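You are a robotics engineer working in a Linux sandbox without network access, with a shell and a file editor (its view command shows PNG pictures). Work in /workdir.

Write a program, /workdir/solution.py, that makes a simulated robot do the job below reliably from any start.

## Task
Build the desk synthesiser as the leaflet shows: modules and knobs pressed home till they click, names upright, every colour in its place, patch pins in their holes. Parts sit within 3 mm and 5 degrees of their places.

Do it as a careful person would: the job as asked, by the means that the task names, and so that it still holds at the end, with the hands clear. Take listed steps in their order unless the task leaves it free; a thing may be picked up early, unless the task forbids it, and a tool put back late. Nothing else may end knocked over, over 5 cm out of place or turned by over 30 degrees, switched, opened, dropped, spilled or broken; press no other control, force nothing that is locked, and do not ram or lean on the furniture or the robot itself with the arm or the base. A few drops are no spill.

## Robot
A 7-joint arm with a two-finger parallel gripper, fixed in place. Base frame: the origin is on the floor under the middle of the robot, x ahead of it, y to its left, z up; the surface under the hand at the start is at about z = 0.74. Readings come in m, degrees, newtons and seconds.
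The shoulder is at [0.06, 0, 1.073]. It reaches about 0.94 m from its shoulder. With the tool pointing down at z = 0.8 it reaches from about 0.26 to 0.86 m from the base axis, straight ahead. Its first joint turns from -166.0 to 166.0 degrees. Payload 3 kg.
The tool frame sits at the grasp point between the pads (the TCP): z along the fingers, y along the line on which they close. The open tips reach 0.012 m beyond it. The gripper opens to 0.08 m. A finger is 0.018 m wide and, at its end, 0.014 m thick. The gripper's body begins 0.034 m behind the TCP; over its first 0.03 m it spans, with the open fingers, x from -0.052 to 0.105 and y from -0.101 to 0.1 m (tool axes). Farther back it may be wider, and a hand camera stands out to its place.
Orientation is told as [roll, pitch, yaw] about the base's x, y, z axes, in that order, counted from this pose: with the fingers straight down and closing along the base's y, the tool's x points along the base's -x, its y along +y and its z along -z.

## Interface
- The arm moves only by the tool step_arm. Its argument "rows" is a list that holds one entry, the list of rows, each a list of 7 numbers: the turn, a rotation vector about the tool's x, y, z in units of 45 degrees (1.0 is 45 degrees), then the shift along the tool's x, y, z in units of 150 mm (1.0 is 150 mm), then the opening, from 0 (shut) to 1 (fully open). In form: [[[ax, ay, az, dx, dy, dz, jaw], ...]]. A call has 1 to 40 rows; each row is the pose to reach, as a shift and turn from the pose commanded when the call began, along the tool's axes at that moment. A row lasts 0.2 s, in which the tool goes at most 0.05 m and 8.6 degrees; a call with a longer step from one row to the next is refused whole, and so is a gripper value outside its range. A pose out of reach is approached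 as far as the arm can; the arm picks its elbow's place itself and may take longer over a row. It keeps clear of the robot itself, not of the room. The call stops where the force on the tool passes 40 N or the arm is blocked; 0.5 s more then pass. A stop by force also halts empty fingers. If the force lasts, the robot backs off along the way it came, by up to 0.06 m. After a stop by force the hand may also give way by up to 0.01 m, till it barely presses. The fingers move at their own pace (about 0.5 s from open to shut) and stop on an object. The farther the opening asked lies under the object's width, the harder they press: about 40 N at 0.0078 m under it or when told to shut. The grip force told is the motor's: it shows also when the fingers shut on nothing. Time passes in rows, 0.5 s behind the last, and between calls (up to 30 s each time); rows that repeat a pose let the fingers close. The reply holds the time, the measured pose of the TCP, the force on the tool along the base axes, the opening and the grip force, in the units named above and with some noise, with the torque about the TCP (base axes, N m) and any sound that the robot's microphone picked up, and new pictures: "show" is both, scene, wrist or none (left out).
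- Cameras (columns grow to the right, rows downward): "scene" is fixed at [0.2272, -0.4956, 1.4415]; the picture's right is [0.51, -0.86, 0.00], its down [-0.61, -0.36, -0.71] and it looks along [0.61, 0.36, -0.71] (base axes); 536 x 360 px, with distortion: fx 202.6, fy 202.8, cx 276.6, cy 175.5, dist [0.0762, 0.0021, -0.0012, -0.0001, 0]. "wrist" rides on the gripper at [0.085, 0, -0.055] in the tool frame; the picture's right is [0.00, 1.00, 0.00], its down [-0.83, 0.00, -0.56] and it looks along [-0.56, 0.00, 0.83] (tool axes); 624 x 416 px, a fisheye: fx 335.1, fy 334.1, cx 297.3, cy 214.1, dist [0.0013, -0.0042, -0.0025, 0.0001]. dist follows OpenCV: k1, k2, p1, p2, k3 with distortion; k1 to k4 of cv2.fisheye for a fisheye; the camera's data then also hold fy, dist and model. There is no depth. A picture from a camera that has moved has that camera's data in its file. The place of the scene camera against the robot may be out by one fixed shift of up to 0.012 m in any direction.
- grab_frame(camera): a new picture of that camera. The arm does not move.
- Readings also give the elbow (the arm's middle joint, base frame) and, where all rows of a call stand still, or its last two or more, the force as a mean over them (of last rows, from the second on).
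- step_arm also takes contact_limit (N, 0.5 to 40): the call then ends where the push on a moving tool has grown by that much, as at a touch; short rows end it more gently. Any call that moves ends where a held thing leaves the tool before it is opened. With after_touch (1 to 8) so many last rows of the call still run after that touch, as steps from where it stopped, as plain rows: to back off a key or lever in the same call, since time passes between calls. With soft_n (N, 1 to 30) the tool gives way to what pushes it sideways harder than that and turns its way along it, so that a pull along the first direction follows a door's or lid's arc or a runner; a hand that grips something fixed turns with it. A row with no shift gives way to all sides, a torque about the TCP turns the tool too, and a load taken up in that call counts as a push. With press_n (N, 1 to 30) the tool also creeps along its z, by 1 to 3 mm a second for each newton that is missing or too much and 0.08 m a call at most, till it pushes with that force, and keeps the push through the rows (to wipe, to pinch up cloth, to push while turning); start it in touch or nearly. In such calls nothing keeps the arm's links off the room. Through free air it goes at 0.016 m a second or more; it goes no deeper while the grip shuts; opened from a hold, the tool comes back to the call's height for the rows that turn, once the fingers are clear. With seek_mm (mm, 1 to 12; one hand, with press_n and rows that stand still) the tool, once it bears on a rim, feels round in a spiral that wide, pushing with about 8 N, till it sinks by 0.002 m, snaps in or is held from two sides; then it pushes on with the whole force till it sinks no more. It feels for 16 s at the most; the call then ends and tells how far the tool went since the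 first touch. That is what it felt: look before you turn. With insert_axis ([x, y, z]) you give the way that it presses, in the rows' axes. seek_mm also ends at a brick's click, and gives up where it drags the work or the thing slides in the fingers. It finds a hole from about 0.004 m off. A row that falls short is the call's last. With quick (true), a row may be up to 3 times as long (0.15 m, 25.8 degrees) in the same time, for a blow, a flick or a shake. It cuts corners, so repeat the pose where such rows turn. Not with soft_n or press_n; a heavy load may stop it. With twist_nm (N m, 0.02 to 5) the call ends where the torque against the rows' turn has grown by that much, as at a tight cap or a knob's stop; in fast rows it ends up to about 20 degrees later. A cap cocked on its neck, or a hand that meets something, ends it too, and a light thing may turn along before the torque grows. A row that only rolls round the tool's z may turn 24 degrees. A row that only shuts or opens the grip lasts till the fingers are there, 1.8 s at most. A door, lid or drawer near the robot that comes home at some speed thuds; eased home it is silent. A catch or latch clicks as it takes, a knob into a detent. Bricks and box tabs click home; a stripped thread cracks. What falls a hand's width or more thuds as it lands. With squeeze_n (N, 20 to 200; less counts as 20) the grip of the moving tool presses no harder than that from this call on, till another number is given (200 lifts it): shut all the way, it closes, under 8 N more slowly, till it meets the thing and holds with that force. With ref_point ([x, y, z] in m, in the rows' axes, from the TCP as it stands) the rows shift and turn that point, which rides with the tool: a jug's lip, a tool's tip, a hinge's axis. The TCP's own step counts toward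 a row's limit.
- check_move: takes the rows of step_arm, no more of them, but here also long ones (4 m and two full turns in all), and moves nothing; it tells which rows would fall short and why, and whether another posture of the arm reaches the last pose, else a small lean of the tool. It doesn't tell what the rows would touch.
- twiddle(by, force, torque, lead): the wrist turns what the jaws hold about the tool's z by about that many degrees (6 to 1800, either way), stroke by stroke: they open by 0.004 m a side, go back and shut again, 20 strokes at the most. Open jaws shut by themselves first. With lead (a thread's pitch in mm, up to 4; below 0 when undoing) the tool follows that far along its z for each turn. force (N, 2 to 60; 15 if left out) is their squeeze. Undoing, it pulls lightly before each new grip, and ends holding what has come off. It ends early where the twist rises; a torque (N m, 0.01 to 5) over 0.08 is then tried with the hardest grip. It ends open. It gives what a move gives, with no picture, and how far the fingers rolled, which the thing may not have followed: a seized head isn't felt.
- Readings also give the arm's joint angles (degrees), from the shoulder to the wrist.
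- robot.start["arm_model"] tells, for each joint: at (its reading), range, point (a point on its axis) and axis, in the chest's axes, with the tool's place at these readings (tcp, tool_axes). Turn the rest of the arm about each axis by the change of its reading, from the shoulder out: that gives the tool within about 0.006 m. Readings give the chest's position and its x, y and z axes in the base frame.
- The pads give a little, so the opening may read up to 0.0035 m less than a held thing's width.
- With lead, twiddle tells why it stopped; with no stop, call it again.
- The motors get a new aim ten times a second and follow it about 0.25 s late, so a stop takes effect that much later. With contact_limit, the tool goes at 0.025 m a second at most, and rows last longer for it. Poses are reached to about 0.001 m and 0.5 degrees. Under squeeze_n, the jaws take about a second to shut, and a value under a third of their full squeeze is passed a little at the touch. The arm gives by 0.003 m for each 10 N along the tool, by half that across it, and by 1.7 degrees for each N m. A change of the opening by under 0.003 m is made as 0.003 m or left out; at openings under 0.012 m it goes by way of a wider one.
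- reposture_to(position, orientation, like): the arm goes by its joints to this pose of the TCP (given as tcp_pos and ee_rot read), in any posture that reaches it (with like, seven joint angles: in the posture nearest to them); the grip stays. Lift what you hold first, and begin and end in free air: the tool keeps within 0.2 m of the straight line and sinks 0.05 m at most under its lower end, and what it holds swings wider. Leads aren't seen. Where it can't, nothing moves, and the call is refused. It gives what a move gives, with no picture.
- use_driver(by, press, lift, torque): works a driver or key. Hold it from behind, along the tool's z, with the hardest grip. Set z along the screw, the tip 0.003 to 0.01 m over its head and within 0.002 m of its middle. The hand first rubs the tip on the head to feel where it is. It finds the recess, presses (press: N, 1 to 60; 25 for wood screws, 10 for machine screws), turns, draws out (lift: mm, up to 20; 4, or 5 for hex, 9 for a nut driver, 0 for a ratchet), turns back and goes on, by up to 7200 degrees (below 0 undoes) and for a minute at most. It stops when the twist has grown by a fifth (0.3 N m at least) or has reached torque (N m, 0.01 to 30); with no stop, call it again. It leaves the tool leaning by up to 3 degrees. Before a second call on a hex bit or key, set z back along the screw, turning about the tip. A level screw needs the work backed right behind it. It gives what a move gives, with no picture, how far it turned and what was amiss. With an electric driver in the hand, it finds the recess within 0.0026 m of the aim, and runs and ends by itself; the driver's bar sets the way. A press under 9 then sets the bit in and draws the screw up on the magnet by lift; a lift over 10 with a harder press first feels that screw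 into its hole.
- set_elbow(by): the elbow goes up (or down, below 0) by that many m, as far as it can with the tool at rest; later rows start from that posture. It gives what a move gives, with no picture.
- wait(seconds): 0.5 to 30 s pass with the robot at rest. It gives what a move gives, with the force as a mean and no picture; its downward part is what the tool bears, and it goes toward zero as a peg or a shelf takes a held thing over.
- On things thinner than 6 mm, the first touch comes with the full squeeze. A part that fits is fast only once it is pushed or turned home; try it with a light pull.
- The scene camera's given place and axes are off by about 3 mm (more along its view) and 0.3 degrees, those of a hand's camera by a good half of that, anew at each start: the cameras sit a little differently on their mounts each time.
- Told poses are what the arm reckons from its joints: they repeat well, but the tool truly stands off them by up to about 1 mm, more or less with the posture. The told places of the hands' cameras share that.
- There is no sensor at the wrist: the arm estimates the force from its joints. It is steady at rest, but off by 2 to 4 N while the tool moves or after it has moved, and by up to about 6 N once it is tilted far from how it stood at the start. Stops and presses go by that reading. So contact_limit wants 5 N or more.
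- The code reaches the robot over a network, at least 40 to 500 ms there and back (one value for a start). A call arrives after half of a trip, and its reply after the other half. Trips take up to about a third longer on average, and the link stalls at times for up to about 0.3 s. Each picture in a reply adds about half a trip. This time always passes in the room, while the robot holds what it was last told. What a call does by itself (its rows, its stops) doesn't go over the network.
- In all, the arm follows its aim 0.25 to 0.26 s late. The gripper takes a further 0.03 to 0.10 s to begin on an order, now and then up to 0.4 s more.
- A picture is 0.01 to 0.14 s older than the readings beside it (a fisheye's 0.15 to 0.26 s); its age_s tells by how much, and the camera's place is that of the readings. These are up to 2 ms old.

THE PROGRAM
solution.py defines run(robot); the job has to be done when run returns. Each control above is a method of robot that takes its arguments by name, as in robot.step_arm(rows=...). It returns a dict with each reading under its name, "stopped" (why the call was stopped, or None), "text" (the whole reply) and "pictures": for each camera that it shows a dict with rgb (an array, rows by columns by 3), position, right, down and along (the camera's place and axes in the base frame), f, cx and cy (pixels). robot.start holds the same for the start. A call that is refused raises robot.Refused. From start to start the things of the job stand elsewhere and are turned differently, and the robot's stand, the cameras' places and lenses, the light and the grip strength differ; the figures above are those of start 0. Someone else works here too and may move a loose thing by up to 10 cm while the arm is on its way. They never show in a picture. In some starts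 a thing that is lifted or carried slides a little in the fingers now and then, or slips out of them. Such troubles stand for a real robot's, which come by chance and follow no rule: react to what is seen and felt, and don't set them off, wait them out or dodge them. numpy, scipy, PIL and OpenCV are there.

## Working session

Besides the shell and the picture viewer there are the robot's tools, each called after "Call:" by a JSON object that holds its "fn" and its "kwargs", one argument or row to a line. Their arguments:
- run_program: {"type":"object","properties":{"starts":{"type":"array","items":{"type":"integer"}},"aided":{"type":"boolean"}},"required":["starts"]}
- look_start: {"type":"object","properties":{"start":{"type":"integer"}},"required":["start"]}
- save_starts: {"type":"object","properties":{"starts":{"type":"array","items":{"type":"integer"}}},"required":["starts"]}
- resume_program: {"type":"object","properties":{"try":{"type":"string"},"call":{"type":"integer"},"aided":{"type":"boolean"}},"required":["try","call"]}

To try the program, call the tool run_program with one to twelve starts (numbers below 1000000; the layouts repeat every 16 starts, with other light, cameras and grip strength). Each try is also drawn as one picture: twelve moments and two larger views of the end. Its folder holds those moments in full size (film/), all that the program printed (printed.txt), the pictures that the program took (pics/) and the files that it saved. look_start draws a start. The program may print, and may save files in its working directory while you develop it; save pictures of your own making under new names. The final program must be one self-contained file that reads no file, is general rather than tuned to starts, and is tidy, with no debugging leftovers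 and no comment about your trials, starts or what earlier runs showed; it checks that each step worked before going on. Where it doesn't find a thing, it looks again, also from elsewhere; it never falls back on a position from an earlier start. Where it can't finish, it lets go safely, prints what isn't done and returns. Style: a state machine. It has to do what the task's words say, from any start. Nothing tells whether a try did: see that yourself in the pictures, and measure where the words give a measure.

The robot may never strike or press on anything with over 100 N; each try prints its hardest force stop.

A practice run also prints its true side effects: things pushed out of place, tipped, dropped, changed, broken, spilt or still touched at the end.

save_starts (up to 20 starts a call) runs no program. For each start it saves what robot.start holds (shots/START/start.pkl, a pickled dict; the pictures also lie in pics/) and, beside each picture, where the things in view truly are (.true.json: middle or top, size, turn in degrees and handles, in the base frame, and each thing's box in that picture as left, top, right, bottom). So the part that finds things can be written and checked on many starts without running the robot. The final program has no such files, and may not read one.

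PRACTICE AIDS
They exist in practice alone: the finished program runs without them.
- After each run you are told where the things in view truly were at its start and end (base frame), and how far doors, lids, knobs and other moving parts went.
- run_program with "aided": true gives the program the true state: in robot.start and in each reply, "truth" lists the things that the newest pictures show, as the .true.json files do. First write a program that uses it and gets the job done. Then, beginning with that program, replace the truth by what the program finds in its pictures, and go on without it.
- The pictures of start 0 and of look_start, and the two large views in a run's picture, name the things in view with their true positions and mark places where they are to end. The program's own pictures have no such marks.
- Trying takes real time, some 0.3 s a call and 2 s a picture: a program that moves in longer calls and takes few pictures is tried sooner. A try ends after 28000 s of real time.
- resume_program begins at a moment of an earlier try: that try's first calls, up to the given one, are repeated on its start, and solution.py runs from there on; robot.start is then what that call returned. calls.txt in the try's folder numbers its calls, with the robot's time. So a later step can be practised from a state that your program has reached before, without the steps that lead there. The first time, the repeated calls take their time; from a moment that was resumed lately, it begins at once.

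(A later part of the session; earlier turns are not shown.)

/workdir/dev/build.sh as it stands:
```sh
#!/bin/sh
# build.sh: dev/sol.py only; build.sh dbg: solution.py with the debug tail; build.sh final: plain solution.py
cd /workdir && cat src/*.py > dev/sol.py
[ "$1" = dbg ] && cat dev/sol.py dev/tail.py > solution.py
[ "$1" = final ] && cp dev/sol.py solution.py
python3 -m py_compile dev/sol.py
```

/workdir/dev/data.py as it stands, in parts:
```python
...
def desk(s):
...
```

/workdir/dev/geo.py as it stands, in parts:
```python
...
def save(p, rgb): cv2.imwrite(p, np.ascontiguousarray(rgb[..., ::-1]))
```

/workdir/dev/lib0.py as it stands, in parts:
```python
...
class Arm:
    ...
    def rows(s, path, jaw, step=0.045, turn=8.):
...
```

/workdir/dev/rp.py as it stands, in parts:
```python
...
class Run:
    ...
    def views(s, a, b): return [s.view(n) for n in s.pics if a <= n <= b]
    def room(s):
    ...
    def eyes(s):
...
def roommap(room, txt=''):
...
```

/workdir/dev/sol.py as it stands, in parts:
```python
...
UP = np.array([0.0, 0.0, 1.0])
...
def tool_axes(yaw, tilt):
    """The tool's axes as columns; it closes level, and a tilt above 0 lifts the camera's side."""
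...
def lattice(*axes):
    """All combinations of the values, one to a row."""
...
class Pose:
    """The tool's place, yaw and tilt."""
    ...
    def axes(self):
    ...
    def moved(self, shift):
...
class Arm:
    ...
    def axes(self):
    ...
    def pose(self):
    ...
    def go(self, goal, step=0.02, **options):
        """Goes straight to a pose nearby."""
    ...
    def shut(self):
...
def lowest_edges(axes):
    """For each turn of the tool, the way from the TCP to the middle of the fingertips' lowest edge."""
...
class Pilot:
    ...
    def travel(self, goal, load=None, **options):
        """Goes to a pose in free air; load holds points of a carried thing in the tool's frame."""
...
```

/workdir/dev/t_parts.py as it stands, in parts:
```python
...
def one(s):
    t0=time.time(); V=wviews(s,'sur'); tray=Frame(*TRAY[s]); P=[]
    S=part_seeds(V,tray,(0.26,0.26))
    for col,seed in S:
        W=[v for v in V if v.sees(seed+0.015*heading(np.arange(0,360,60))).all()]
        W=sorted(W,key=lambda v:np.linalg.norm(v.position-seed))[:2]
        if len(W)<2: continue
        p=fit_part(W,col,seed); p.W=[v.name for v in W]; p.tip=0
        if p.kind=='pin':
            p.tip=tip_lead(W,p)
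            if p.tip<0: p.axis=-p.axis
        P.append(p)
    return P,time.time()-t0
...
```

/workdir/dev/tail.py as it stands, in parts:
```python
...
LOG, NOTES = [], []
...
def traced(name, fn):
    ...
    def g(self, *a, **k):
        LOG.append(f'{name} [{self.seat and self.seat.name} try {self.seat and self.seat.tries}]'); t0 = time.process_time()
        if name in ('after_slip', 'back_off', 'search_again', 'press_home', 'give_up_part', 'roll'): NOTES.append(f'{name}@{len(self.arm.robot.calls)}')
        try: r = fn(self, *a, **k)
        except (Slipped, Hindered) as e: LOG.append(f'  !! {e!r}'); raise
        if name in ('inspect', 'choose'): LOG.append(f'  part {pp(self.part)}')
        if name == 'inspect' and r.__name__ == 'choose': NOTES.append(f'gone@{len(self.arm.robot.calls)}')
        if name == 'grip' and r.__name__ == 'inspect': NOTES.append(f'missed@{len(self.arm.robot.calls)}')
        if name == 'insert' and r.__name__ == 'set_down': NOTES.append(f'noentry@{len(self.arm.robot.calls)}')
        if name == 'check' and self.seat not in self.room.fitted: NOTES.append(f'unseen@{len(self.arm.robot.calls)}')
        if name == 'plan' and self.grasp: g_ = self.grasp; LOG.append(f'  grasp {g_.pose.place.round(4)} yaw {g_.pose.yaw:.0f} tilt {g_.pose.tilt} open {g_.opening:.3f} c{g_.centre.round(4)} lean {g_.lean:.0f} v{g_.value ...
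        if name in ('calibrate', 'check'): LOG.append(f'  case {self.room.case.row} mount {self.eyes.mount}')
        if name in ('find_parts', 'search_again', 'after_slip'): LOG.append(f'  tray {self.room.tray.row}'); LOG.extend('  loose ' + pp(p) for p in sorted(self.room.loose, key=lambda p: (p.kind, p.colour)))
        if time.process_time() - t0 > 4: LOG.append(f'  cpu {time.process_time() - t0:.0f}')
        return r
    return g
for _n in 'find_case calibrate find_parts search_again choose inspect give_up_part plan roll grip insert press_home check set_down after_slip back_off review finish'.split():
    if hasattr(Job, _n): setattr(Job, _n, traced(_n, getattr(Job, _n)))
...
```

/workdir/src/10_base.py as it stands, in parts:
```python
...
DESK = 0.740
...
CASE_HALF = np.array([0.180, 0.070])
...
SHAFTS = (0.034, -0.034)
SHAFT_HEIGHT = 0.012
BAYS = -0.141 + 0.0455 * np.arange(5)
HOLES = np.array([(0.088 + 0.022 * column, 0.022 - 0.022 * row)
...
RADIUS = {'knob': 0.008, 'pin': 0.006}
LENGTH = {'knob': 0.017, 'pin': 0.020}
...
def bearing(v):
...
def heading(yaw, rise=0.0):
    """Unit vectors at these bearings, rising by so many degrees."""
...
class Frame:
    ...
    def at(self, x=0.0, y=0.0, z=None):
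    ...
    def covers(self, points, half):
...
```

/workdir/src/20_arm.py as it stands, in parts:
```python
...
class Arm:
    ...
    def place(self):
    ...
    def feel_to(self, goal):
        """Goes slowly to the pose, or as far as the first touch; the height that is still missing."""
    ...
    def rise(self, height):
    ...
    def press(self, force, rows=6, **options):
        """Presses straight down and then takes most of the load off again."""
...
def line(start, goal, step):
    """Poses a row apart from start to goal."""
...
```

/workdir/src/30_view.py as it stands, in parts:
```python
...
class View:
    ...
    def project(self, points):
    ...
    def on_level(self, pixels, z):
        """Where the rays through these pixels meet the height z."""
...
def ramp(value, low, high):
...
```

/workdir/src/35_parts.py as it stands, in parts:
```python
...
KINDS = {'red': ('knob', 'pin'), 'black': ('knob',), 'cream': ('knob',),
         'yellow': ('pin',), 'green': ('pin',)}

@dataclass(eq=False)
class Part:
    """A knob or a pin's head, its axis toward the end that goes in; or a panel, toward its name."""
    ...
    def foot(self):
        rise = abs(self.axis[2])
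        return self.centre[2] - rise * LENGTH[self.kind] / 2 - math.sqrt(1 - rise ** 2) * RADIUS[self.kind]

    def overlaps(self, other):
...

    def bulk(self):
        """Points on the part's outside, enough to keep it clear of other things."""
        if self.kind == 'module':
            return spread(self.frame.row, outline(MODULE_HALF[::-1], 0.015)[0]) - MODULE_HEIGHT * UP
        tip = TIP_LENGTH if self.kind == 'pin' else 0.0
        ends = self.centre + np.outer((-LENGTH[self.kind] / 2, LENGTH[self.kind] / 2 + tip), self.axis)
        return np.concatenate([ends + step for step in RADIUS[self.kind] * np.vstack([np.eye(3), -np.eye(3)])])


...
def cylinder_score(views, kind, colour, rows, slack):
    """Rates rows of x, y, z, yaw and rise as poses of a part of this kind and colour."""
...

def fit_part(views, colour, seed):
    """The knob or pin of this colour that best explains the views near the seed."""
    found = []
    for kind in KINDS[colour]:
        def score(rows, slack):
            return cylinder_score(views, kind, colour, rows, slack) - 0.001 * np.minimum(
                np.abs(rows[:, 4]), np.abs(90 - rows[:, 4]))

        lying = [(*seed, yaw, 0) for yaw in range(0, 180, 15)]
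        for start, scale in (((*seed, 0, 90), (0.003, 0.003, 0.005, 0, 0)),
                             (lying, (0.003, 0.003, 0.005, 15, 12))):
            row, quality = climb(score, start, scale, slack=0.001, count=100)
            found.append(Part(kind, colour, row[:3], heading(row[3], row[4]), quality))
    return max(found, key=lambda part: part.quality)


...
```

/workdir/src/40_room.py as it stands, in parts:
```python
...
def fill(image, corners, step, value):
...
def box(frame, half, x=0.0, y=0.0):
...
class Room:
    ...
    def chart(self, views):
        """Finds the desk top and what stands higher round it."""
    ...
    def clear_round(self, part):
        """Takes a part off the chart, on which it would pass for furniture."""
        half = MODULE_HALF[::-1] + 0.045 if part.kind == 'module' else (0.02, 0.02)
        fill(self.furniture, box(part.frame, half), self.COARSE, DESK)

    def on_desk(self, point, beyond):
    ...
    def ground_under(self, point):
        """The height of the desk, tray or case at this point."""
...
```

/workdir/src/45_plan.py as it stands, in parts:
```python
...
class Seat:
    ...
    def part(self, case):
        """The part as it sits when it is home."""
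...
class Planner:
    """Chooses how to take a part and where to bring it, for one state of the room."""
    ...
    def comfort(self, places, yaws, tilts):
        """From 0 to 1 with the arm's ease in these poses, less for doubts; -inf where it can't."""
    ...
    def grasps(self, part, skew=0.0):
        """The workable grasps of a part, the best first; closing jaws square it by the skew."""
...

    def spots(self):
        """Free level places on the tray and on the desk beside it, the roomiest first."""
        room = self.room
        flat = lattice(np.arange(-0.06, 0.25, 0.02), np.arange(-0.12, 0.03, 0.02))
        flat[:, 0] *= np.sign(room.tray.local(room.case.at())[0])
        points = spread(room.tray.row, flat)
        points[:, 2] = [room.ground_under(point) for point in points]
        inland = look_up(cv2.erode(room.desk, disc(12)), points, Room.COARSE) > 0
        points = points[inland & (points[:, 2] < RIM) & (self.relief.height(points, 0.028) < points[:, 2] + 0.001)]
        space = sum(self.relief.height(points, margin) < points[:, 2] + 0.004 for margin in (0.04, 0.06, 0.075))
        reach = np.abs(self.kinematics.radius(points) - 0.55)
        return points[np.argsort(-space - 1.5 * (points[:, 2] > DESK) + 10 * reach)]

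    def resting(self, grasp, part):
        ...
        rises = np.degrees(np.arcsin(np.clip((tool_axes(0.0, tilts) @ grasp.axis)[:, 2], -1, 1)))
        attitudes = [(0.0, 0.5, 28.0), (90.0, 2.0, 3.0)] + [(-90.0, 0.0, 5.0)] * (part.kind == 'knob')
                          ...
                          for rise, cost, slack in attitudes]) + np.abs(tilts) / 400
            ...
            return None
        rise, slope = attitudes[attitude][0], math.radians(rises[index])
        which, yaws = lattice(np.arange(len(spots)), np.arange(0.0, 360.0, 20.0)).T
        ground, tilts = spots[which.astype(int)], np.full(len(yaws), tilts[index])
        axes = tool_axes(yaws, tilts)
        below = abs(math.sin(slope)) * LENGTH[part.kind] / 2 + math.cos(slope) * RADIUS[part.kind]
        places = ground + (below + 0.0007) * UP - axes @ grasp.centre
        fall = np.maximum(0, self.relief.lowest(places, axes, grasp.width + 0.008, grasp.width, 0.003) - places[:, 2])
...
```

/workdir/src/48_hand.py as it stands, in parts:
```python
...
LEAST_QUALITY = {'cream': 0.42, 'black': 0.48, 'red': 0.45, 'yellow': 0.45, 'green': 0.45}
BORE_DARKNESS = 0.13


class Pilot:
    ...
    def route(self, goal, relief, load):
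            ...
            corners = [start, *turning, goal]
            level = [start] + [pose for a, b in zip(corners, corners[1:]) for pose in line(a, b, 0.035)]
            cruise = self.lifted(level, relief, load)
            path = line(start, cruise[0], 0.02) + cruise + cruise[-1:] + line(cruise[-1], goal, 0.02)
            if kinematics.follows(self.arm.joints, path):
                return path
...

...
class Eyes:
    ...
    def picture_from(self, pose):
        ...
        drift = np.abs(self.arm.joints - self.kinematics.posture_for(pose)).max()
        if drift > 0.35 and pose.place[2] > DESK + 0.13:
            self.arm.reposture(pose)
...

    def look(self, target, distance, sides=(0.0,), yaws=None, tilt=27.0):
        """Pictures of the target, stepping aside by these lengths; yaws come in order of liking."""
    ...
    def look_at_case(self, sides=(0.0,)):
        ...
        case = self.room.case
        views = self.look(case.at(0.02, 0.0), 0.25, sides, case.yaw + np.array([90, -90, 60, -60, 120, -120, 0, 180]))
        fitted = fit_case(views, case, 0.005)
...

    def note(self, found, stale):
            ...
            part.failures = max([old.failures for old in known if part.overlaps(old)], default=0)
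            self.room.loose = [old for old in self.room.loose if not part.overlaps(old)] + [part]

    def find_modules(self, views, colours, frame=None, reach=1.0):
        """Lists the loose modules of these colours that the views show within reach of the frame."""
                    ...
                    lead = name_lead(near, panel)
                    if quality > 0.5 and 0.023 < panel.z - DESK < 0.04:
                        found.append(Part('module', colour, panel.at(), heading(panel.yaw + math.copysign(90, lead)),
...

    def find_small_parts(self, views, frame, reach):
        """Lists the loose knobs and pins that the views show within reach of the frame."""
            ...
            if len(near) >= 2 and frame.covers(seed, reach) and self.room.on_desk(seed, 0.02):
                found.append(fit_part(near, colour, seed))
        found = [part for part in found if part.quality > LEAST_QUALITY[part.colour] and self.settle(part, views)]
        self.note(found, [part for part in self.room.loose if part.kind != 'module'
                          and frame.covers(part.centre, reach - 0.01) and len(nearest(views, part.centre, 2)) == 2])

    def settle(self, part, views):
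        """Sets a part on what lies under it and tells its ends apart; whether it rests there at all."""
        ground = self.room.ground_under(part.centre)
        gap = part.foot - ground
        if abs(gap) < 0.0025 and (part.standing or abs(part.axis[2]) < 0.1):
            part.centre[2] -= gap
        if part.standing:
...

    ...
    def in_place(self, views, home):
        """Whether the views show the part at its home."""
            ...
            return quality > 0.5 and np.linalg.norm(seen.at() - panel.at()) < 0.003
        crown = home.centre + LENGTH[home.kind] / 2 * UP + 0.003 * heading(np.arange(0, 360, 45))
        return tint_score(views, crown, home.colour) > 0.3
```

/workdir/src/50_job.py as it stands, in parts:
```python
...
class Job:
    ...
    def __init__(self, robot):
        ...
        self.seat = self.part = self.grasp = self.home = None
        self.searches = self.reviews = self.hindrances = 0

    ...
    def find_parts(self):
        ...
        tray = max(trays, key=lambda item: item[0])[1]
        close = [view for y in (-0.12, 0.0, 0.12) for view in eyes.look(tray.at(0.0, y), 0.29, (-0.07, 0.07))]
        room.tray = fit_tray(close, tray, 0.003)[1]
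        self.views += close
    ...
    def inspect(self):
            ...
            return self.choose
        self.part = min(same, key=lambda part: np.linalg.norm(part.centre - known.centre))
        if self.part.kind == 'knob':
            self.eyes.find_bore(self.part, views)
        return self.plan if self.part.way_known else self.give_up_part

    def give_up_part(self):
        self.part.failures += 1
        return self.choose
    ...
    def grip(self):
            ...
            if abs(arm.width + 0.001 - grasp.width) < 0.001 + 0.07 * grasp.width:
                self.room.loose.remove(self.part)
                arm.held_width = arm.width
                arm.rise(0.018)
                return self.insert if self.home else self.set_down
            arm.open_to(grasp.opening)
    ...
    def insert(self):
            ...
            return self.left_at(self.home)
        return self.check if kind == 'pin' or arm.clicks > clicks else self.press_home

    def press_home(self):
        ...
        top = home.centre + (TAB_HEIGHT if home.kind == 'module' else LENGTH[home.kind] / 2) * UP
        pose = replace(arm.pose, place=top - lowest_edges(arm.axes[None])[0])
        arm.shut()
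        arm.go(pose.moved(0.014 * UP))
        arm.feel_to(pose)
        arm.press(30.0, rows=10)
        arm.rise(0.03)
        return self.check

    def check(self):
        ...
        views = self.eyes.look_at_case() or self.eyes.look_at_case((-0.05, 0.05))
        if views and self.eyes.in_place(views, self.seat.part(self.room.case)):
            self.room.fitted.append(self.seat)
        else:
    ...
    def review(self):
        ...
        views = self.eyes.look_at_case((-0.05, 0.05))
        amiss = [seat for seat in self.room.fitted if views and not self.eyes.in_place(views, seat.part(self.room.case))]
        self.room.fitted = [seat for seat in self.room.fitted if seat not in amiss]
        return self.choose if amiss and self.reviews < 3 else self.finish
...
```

```bash
cd /workdir && python3 - <<'E'
import re
def sub(f,a,b,n=1):
    s=open(f).read(); assert s.count(a)>=1,(f,a); assert n!=1 or s.count(a)==1,(f,a,s.count(a)); open(f,'w').write(s.replace(a,b))
P='src/35_parts.py'; R='src/40_room.py'; H='src/48_hand.py'; J='src/50_job.py'; A='src/20_arm.py'
sub('src/10_base.py','SHAFT_HEIGHT = 0.012\n','')
sub(P,'''def fit_part(views, colour, seed):
    """The knob or pin of this colour that best explains the views near the seed."""
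    found = []
    for kind in KINDS[colour]:
        def score(rows, slack):
            return cylinder_score(views, kind, colour, rows, slack) - 0.001 * np.minimum(
                np.abs(rows[:, 4]), np.abs(90 - rows[:, 4]))

        lying = [(*seed, yaw, 0) for yaw in range(0, 180, 15)]
        for start, scale in (((*seed, 0, 90), (0.003, 0.003, 0.005, 0, 0)),
                             (lying, (0.003, 0.003, 0.005, 15, 12))):
''','''def fit_part(views, colour, seed, ground):
    """The knob or pin of this colour that best explains the views near the seed."""
    found = []
    seeds = [seed, views[0].on_level(views[0].project(seed), ground + 0.008)]
    for kind in KINDS[colour]:
        def score(rows, slack):
            slope = np.minimum(np.abs(rows[:, 4]), np.abs(90 - rows[:, 4]))
            gap = np.abs(rows[:, 2] - depth_below(kind, np.sin(np.radians(rows[:, 4]))) - ground)
            return cylinder_score(views, kind, colour, rows, slack) - 0.001 * slope - 0.03 * ramp(gap, 0.002, 0.008)

        standing = [(*point, 0, 90) for point in seeds]
        lying = [(*point, yaw, 0) for point in seeds for yaw in range(0, 180, 15)]
        for start, scale in ((standing, (0.003, 0.003, 0.005, 0, 0)), (lying, (0.003, 0.003, 0.005, 15, 12))):
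''')
sub(P,'''@dataclass(eq=False)
class Part:''','''def depth_below(kind, rise):
    """How far a knob or a pin's head reaches below its centre when its axis rises by this sine."""
    return np.abs(rise) * LENGTH[kind] / 2 + np.sqrt(np.maximum(1 - rise ** 2, 0)) * RADIUS[kind]


@dataclass(eq=False)
class Part:''')
sub(P,'''        rise = abs(self.axis[2])
        return self.centre[2] - rise * LENGTH[self.kind] / 2 - math.sqrt(1 - rise ** 2) * RADIUS[self.kind]
''','''        return self.centre[2] - depth_below(self.kind, self.axis[2])
''')
sub('src/45_plan.py','''        rise, slope = attitudes[attitude][0], math.radians(rises[index])
''','''        rise, below = attitudes[attitude][0], depth_below(part.kind, math.sin(math.radians(rises[index])))
''')
sub('src/45_plan.py','''        below = abs(math.sin(slope)) * LENGTH[part.kind] / 2 + math.cos(slope) * RADIUS[part.kind]
''','')
sub(R,'''        fill(self.furniture, box(part.frame, half), self.COARSE, DESK)
''','''        round_part = np.zeros_like(self.desk)
        fill(round_part, box(part.frame, half), self.COARSE, 1)
        self.furniture[(round_part > 0) & (self.furniture < part.centre[2] + 0.035)] = DESK
''')
sub(H,'''            self.room.loose = [old for old in self.room.loose if not part.overlaps(old)] + [part]
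''','''            self.room.loose = [old for old in self.room.loose if not part.overlaps(old)] + [part]
            self.room.clear_round(part)
''')
sub(H,"if quality > 0.5 and 0.023 < panel.z","if quality > LEAST_MODULE_QUALITY and 0.023 < panel.z")
sub(H,"BORE_DARKNESS = 0.13\n","LEAST_MODULE_QUALITY = 0.58\nBORE_DARKNESS = 0.13\n")
sub(H,'''                found.append(fit_part(near, colour, seed))
        found = [part for part in found if part.quality > LEAST_QUALITY[part.colour] and self.settle(part, views)]
''','''                part = fit_part(near, colour, seed, self.room.ground_under(seed))
                least = LEAST_QUALITY[colour] + 0.1 * self.room.case.covers(part.centre, CASE_HALF)
                if part.quality > least and self.settle(part, views):
                    found.append(part)
''')
sub(H,'''        gap = part.foot - ground
        if abs(gap) < 0.0025 and (part.standing or abs(part.axis[2]) < 0.1):
''','''        level = all(self.room.ground_under(point) == ground for point in part.centre + np.outer((-0.024, 0.024), part.axis))
        if abs(part.axis[2]) < (0.2 if level else 0.06):
            part.axis = heading(bearing(part.axis))
        gap = part.foot - ground
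        if abs(gap) < 0.0025 and (part.standing or abs(part.axis[2]) < 0.1):
''')
sub(H,"+ 0.003 * heading(np.arange(0, 360, 45))","+ 0.0045 * heading(np.arange(0, 360, 45))")
sub(H,"drift > 0.35","drift > 0.6")
sub(H,"line(a, b, 0.035)]","line(a, b, 0.04)]")
sub(H,'''            path = line(start, cruise[0], 0.02) + cruise + cruise[-1:] + line(cruise[-1], goal, 0.02)
''','''            path = cruise[1:]
            if cruise[0].place[2] > start.place[2]:
                path = line(start, cruise[0], 0.025) + path
            if cruise[-1].place[2] > goal.place[2] + 0.001:
                path += cruise[-1:] + line(cruise[-1], goal, 0.025)
''')
sub(A,"/ 7.5))","/ 8.0))")
sub(J,'''        close = [view for y in (-0.12, 0.0, 0.12) for view in eyes.look(tray.at(0.0, y), 0.29, (-0.07, 0.07))]
''','''        close = [view for y, side in ((-0.13, 0.09), (0.0, -0.09), (0.13, 0.09))
                 for view in eyes.look(tray.at(0.0, y), 0.29, (-side, side), tray.yaw + BROADSIDE)]
''')
sub(H,"case.yaw + np.array([90, -90, 60, -60, 120, -120, 0, 180]))","case.yaw + BROADSIDE)")
sub(H,"BORE_DARKNESS = 0.13\n","BORE_DARKNESS = 0.13\nBROADSIDE = np.array([90, -90, 60, -60, 120, -120, 0, 180])\n")
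sub(J,'''                self.room.loose.remove(self.part)
                arm.held_width = arm.width
''','''                self.room.loose.remove(self.part)
                grasp.centre[[0, 2]] = ((self.part.centre - arm.place) @ arm.axes)[[0, 2]]
                arm.held_width = arm.width
''')
sub(J,'''        return self.check if kind == 'pin' or arm.clicks > clicks else self.press_home
''','''        self.clicked = arm.clicks > clicks
        return self.check if kind == 'pin' or self.clicked else self.press_home
''')
sub(J,'''        arm.feel_to(pose)
        arm.press(30.0, rows=10)
        arm.rise(0.03)
''','''        clicks = arm.clicks
        arm.feel_to(pose)
        arm.press(30.0, rows=10)
        arm.rise(0.03)
        self.clicked = arm.clicks > clicks
''')
sub(J,'''        if views and self.eyes.in_place(views, self.seat.part(self.room.case)):
''','''        if self.clicked or views and self.eyes.in_place(views, self.seat.part(self.room.case)):
''')
sub(J,'''        self.searches = self.reviews''','''        self.clicked = False
        self.searches = self.reviews''')
sub(J,'''        self.part = min(same, key=lambda part: np.linalg.norm(part.centre - known.centre))
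''','''        self.part = min(same, key=lambda part: np.linalg.norm(part.centre - known.centre))
        for seat in self.open_seats:
            if self.part.sits_like(seat.part(self.room.case)):
                return self.take_as_fitted(seat)
''')
sub(J,'''    def give_up_part(self):
''','''    def take_as_fitted(self, seat):
        """Leaves a part that is found in a seat of its own there, and presses it if it has to click."""
        self.room.loose.remove(self.part)
        self.room.fitted.append(seat)
        return self.choose

    def give_up_part(self):
''')
sub(P,'''    def bulk(self):''','''    def sits_like(self, other):
        return ((self.kind, self.colour) == (other.kind, other.colour) and self.axis @ other.axis > 0.99
                and np.linalg.norm(self.centre - other.centre) < 0.003)

    def bulk(self):''')
sub(J,'''        amiss = [seat for seat in self.room.fitted if views and not self.eyes.in_place(views, seat.part(self.room.case))]
''','''        amiss = [seat for seat in self.room.fitted if views and seat.kind == 'pin'
                 and not self.eyes.in_place(views, seat.part(self.room.case))]
''')
E
sed -i 's/p=fit_part(W,col,seed);/p=fit_part(W,col,seed,room.ground_under(seed));/; s/P=\[\]$/P=[]; room=Room(); room.case=Frame(*CAL[s][1]); room.tray=tray/' dev/t_parts.py
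sh dev/build.sh && cd dev && cat > a.py <<'E'
from rp import *
R=Run('016_start35'); e=R.eyes(); V=R.views(24,31)
e.room.furniture[:]=DESK; e.room.desk[:]=1
t=time.time(); e.find_small_parts(V,e.room.tray,0.27); print(time.time()-t)
for p in sorted(e.room.loose,key=lambda p:(p.kind,p.colour)): print(p.kind,p.colour,p.centre,p.axis.round(2),round(p.quality,2))
V=R.views(1,23); r=R.room(); r.chart(R.views(1,31)); e.room=r; e.find_modules(V,['silver','blue','orange','green','black'])
for p in r.loose: print(p.kind,p.colour,p.centre,p.axis.round(2),round(p.quality,2), Planner(R.K,r,p).grasps(p)[0].value)
save('/workdir/v/a.png',roommap(r))
E
python3 a.py
```

```text
5.089066505432129
knob black [0.607  0.0386 0.7545] [-0. -0. -1.] 0.72
knob black [0.8433 0.1745 0.7485] [-0. -0. -1.] 0.64
knob black [0.546  0.1739 0.7485] [-0. -0. -1.] 0.63
knob cream [0.7413 0.093  0.7545] [-0. -0. -1.] 0.64
knob cream [ 0.6214 -0.0011  0.7545] [-0. -0. -1.] 0.62
knob cream [0.6128 0.1343 0.7545] [-0. -0. -1.] 0.59
knob red [0.673  0.138  0.7545] [-0. -0. -1.] 0.81
knob red [0.8144 0.1087 0.7485] [-0. -0. -1.] 0.77
knob red [ 0.7644 -0.0332  0.7518] [0.46 0.86 0.22] 0.47
pin green [0.7862 0.1689 0.771 ] [-0. -0. -1.] 0.74
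pin green [0.8245 0.2458 0.746 ] [-0.04  1.    0.  ] 0.74
pin red [0.7885 0.0788 0.746 ] [-0.34 -0.94 -0.  ] 0.76
pin red [0.7619 0.2541 0.746 ] [-0.85 -0.53 -0.  ] 0.68
pin red [ 0.6831 -0.1381  0.7513] [0.99 0.12 0.  ] 0.46
pin yellow [0.7071 0.0668 0.752 ] [0.88 0.47 0.  ] 0.72
pin yellow [0.748  0.3003 0.746 ] [-0.55  0.83  0.  ] 0.71
module blue [0.2281 0.467  0.7725] [0.71 0.71 0.  ] 0.81 2.571537845661046
module green [0.16   0.5465 0.7727] [-0.99  0.13  0.  ] 0.79 2.571537845661046
module orange [0.2288 0.6785 0.7739] [0.71 0.7  0.  ] 0.72 2.571537845661046
module silver [0.2819 0.6252 0.7737] [0.71 0.71 0.  ] 0.71 2.571537845661043
module black [0.334  0.5728 0.7723] [0.71 0.71 0.  ] 0.69 2.571537845661046
```

```bash
cd /workdir && python3 - <<'E'
def sub(f,a,b,n=1):
    s=open(f).read(); assert s.count(a)>=1,(f,a); assert n!=1 or s.count(a)==1,(f,a,s.count(a)); open(f,'w').write(s.replace(a,b))
J='src/50_job.py'
sub('src/45_plan.py','''    def spots(self):''','''    def touching(self, point, yaw):
        """The easiest tool pose near this yaw that has the shut fingertips on the point."""
        turns, tilts = lattice(np.arange(-180.0, 180.0, 30.0), (0.0, -16.0, 16.0)).T
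        places = point - lowest_edges(tool_axes(yaw + turns, tilts))
        best = (self.comfort(places, yaw + turns, tilts) - 0.02 * np.abs(tilts) - 0.001 * np.abs(turns)).argmax()
        return Pose(places[best], yaw + turns[best], tilts[best])

    def spots(self):''')
sub(J,'''                return self.take_as_fitted(seat)
''','''                self.seat = seat
                return self.adopt
''')
sub(J,'''    def take_as_fitted(self, seat):
        """Leaves a part that is found in a seat of its own there, and presses it if it has to click."""
        self.room.loose.remove(self.part)
        self.room.fitted.append(seat)
        return self.choose
''','''    def adopt(self):
        """Leaves a part that is found in its seat there, and presses it if it has to click."""
        self.room.loose.remove(self.part)
        self.home, self.seated = self.seat.part(self.room.case), True
        return self.check if self.part.kind == 'pin' else self.press_home
''')
sub(J,'''        pose = replace(arm.pose, place=top - lowest_edges(arm.axes[None])[0])
        arm.shut()
        arm.go(pose.moved(0.014 * UP))
        clicks = arm.clicks
''','''        pose, clicks = Planner(self.kinematics, self.room).touching(top, arm.pose.yaw), arm.clicks
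        arm.shut()
        self.pilot.travel(pose.moved(0.016 * UP))
''')
sub(J,'''        arm.rise(0.03)
        self.clicked = arm.clicks > clicks
''','''        arm.rise(0.03)
        self.seated = self.seated or arm.clicks > clicks
''')
s=open(J).read().replace('self.clicked','self.seated'); open(J,'w').write(s)
T='dev/tail.py'
sub(T,"'give_up_part', 'roll'):","'give_up_part', 'roll', 'adopt'):")
sub(T,"inspect give_up_part","inspect adopt give_up_part")
sub(T,"        if name == 'check' and self.seat not in self.room.fitted: NOTES","        if name == 'insert': LOG.append(f'  held c{self.grasp.centre.round(4)}')\n        if name == 'check' and self.seat not in self.room.fitted: NOTES")
E
sh dev/build.sh dbg && cd dev && timeout 550 python3 t_parts.py
```

```text
0 3 red kS80 pL78 pL78 kS75 kS75 kS72 pL47 pL46 pL45 pS44 pS43 pL43 kL41 kL40 pL40 pS38 kL33 | bla kS64 kS59 kL38 kS33 kL32 | cre kS67 kS56 kS50 | yel pL69 pL44 pL37 pL35 pL34 pL34 | gre pL73 pL70 pL51 38
1 5 red pL78 kS78 pL78 kS77 kS70 pL54 pL53 pL45 | bla kS65 kS62 kS62 kS62 kL46 kL41 kL41 kL39 kL38 kL38 kL36 kL36 kL36 kL34 kL32 kL32 | cre kS61 kS56 kS52 kL48 kL45 kL45 kL44 kL43 kL43 kL42 kL40 kL35 kL34 kL34 kL33 kL33 kL33 kS32 kL32 kL32 kL31 kL31 kL31 kL30 kL30 kL30 | yel pL74 pL73 pL37 pS36 | gre pL73 pL55 pL49 71
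2 3 red kS80 pL78 kS75 pL73 kS73 kS72 kL53 pL50 pL49 kL46 pL45 pL44 kL44 pS43 pL43 pL36 | bla kS63 kS61 kS58 | cre kS56 kL33 | yel pL66 pL64 pS41 pL37 pL37 pL32 | gre pL73 pL67 pL44 38
3 6 red kS79 kS77 kS77 pL76 kS72 pL56 pL48 kL46 pL45 kL44 kL43 kL43 pL43 pS42 | bla kS69 kS62 kS57 kL46 kL44 kL41 kL40 kS40 kL39 kL38 kL36 kL36 kL36 kS35 kL35 kL35 kL35 kL35 kL34 kL33 kL33 kL32 kL32 kS31 | cre kS55 kS55 kS44 kS44 kL43 kL36 kL33 kL32 kL32 kL31 | yel pL72 pL66 pL33 pL31 | gre pS74 pL73 pL53 pL52 pL51 pS50 pL49 pL47 pL47 pL45 pL44 pL43 pL43 pL42 pL42 pL40 pL40 pL39 pL39 pL38 pS36 pS36 pS36 pL34 pL33 pL33 pL33 90
4 5 red kS79 pL78 kS76 kS72 pL55 pL54 pL43 pL41 | bla kS68 kS61 kS48 kL44 kL43 kL43 kL41 kL38 kL37 kS36 kL35 kL35 kL35 kL31 | cre kS51 kL49 kS46 kS45 kL43 kL43 kL42 kL41 kL40 kL36 kS34 kL34 kL34 kL34 kL34 kS33 kL32 kL31 kL31 kL30 kL30 | yel pL71 pL69 pS40 pL30 | gre pS70 pL64 pL50 pL48 pL46 pS40 pL39 70
5 3 red pL80 pL73 kS72 kL69 kL46 kL41 | bla kS64 kS61 kS61 | cre kS61 kS61 kS61 kS50 kL33 kL32 kL30 kL30 | yel pL73 pL71 pL33 pL32 pL31 pS30 | gre pL76 pL65 pL54 42
6 4 red kS80 pL77 kS77 pL75 kS70 kL50 pL46 pL45 pS44 pS30 | bla kS67 kS56 kL42 kS40 kS38 kL38 kL30 | cre kS58 kS47 kL44 kL43 kL43 kL35 kL35 kL33 kL32 kL32 kL32 kL31 kL30 | yel pL65 pL63 pS37 pL31 pL30 pL30 | gre pL75 pL71 pL48 pL47 pL44 pL40 58
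7 3 red kS78 kS77 pL73 pL66 pL57 pL51 pL47 pL45 kL44 kS40 | bla kS59 kS55 kS53 | cre kS68 kL66 kL44 kL42 kS37 kS35 kL32 kL31 kL31 | yel pL72 pL53 pL32 pL30 | gre pS75 pL74 pL57 41
8 3 red kS78 kS76 kS75 pL75 pL75 pL51 kL42 | bla kS72 kS69 kS60 kS41 kL41 kL35 | cre kS68 kS68 kS59 kS59 kL33 kL32 | yel pL75 pL74 pS32 pS32 | gre pS75 pL75 pL53 36
9 5 red kS79 kS78 kS77 pL77 pS77 pL52 pL44 pL43 | bla kS65 kS57 kL48 kL40 kL38 kS37 kL37 kL36 kL36 kL34 kL33 kL32 kL30 | cre kS58 kS58 kS46 kL41 kL40 kL39 kL39 kL39 kL39 kL39 kL36 kL35 kL34 kS34 kL34 kL33 kL33 kL33 kL32 kL32 kL31 kL30 kS30 | yel pL71 pL61 pL31 | gre pL70 pL56 pL52 pL52 pL49 pL49 pL48 pL48 pL46 pL45 pL45 71
10 5 red kS79 pL76 kS74 pL72 kS72 pL50 pL49 pL49 pL48 pL47 pS47 kL47 pL45 | bla kS62 kS50 kL45 kL44 kL43 kL38 kS37 kL37 kL37 kL35 kL35 kL34 | cre kS52 kS48 kL45 kL45 kL43 kS42 kS41 kS41 kS40 kL36 kL35 kL35 kL34 kL34 kL33 kL33 kS33 kL32 kL32 kL32 | yel pL72 pL68 pS42 pS34 pL31 | gre pS74 pL74 pL53 pL51 pL49 pL47 pL44 72
11 3 red kS77 pL77 kS76 pL75 | bla kS63 kS60 kL36 kL36 kL36 kL35 kL35 kL32 kL32 kL31 kL31 kS31 | cre kS67 kS67 kL39 kL39 kL39 kL32 kL32 kL30 | yel pL72 pL65 pS34 pL32 | gre pL72 pL71 pL47 pL46 43
12 4 red kS78 pL77 kS77 pS71 kS70 pL53 pL44 kL44 | bla kS65 kS55 kS55 kL41 kL37 kL36 kL36 kS36 kL34 kL34 kL33 kL33 kL32 kL32 | cre kS60 kL53 kL47 kL43 kL43 kL43 kL40 kL35 kL34 kL34 kL33 kL32 kL32 kL31 kL31 kL31 | yel pS74 pL72 pS41 pL32 pL32 | gre pL72 pL65 pS56 pL46 pL46 pL46 pL45 67
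13 6 red kS79 kS78 pL76 kS73 pL71 pL50 pL50 pL50 pL48 pL43 | bla kS63 kS59 kS58 kL43 kL42 kL40 kL40 kL38 kL37 kL37 kL36 kS36 kL33 kL33 kL31 kL30 kL30 | cre kS63 kL55 kS53 kL46 kL45 kL43 kL41 kL41 kS37 kL37 kL36 kL35 kL35 kL34 kL34 kL33 kL32 kL32 kL32 kL32 kL31 kL31 kL31 kL30 kL30 | yel pS76 pL73 pL35 pL33 pL33 pS32 | gre pL71 pL68 pS58 pL49 pL47 pL46 pL42 pL36 93
14 2 red kS79 kS79 kS77 pL75 pL73 | bla kL38 kL37 kL32 kS32 kS31 | cre kS43 kL39 kS35 kL32 kL31 kL31 | yel pL71 pL66 pL43 pL33 pL31 pL30 | gre pL74 pL72 pL46 pL46 32
15 4 red kS79 kS76 pL76 pL73 kS70 kL47 pL34 | bla kS64 kS57 kS43 kL41 kL41 kL41 kL35 kL34 kL34 kL34 kL34 kL33 kL33 kL32 kL32 kL32 kL32 kL31 | cre kS53 kS47 kL43 kL41 kL35 kL34 kL34 kL33 kL33 kL33 kL32 kS32 kL32 kL32 kS32 kL31 kL31 kL30 kS30 | yel pL74 pL71 pL42 pS39 pS30 | gre pL74 pS70 pL68 pS66 pL52 70
```

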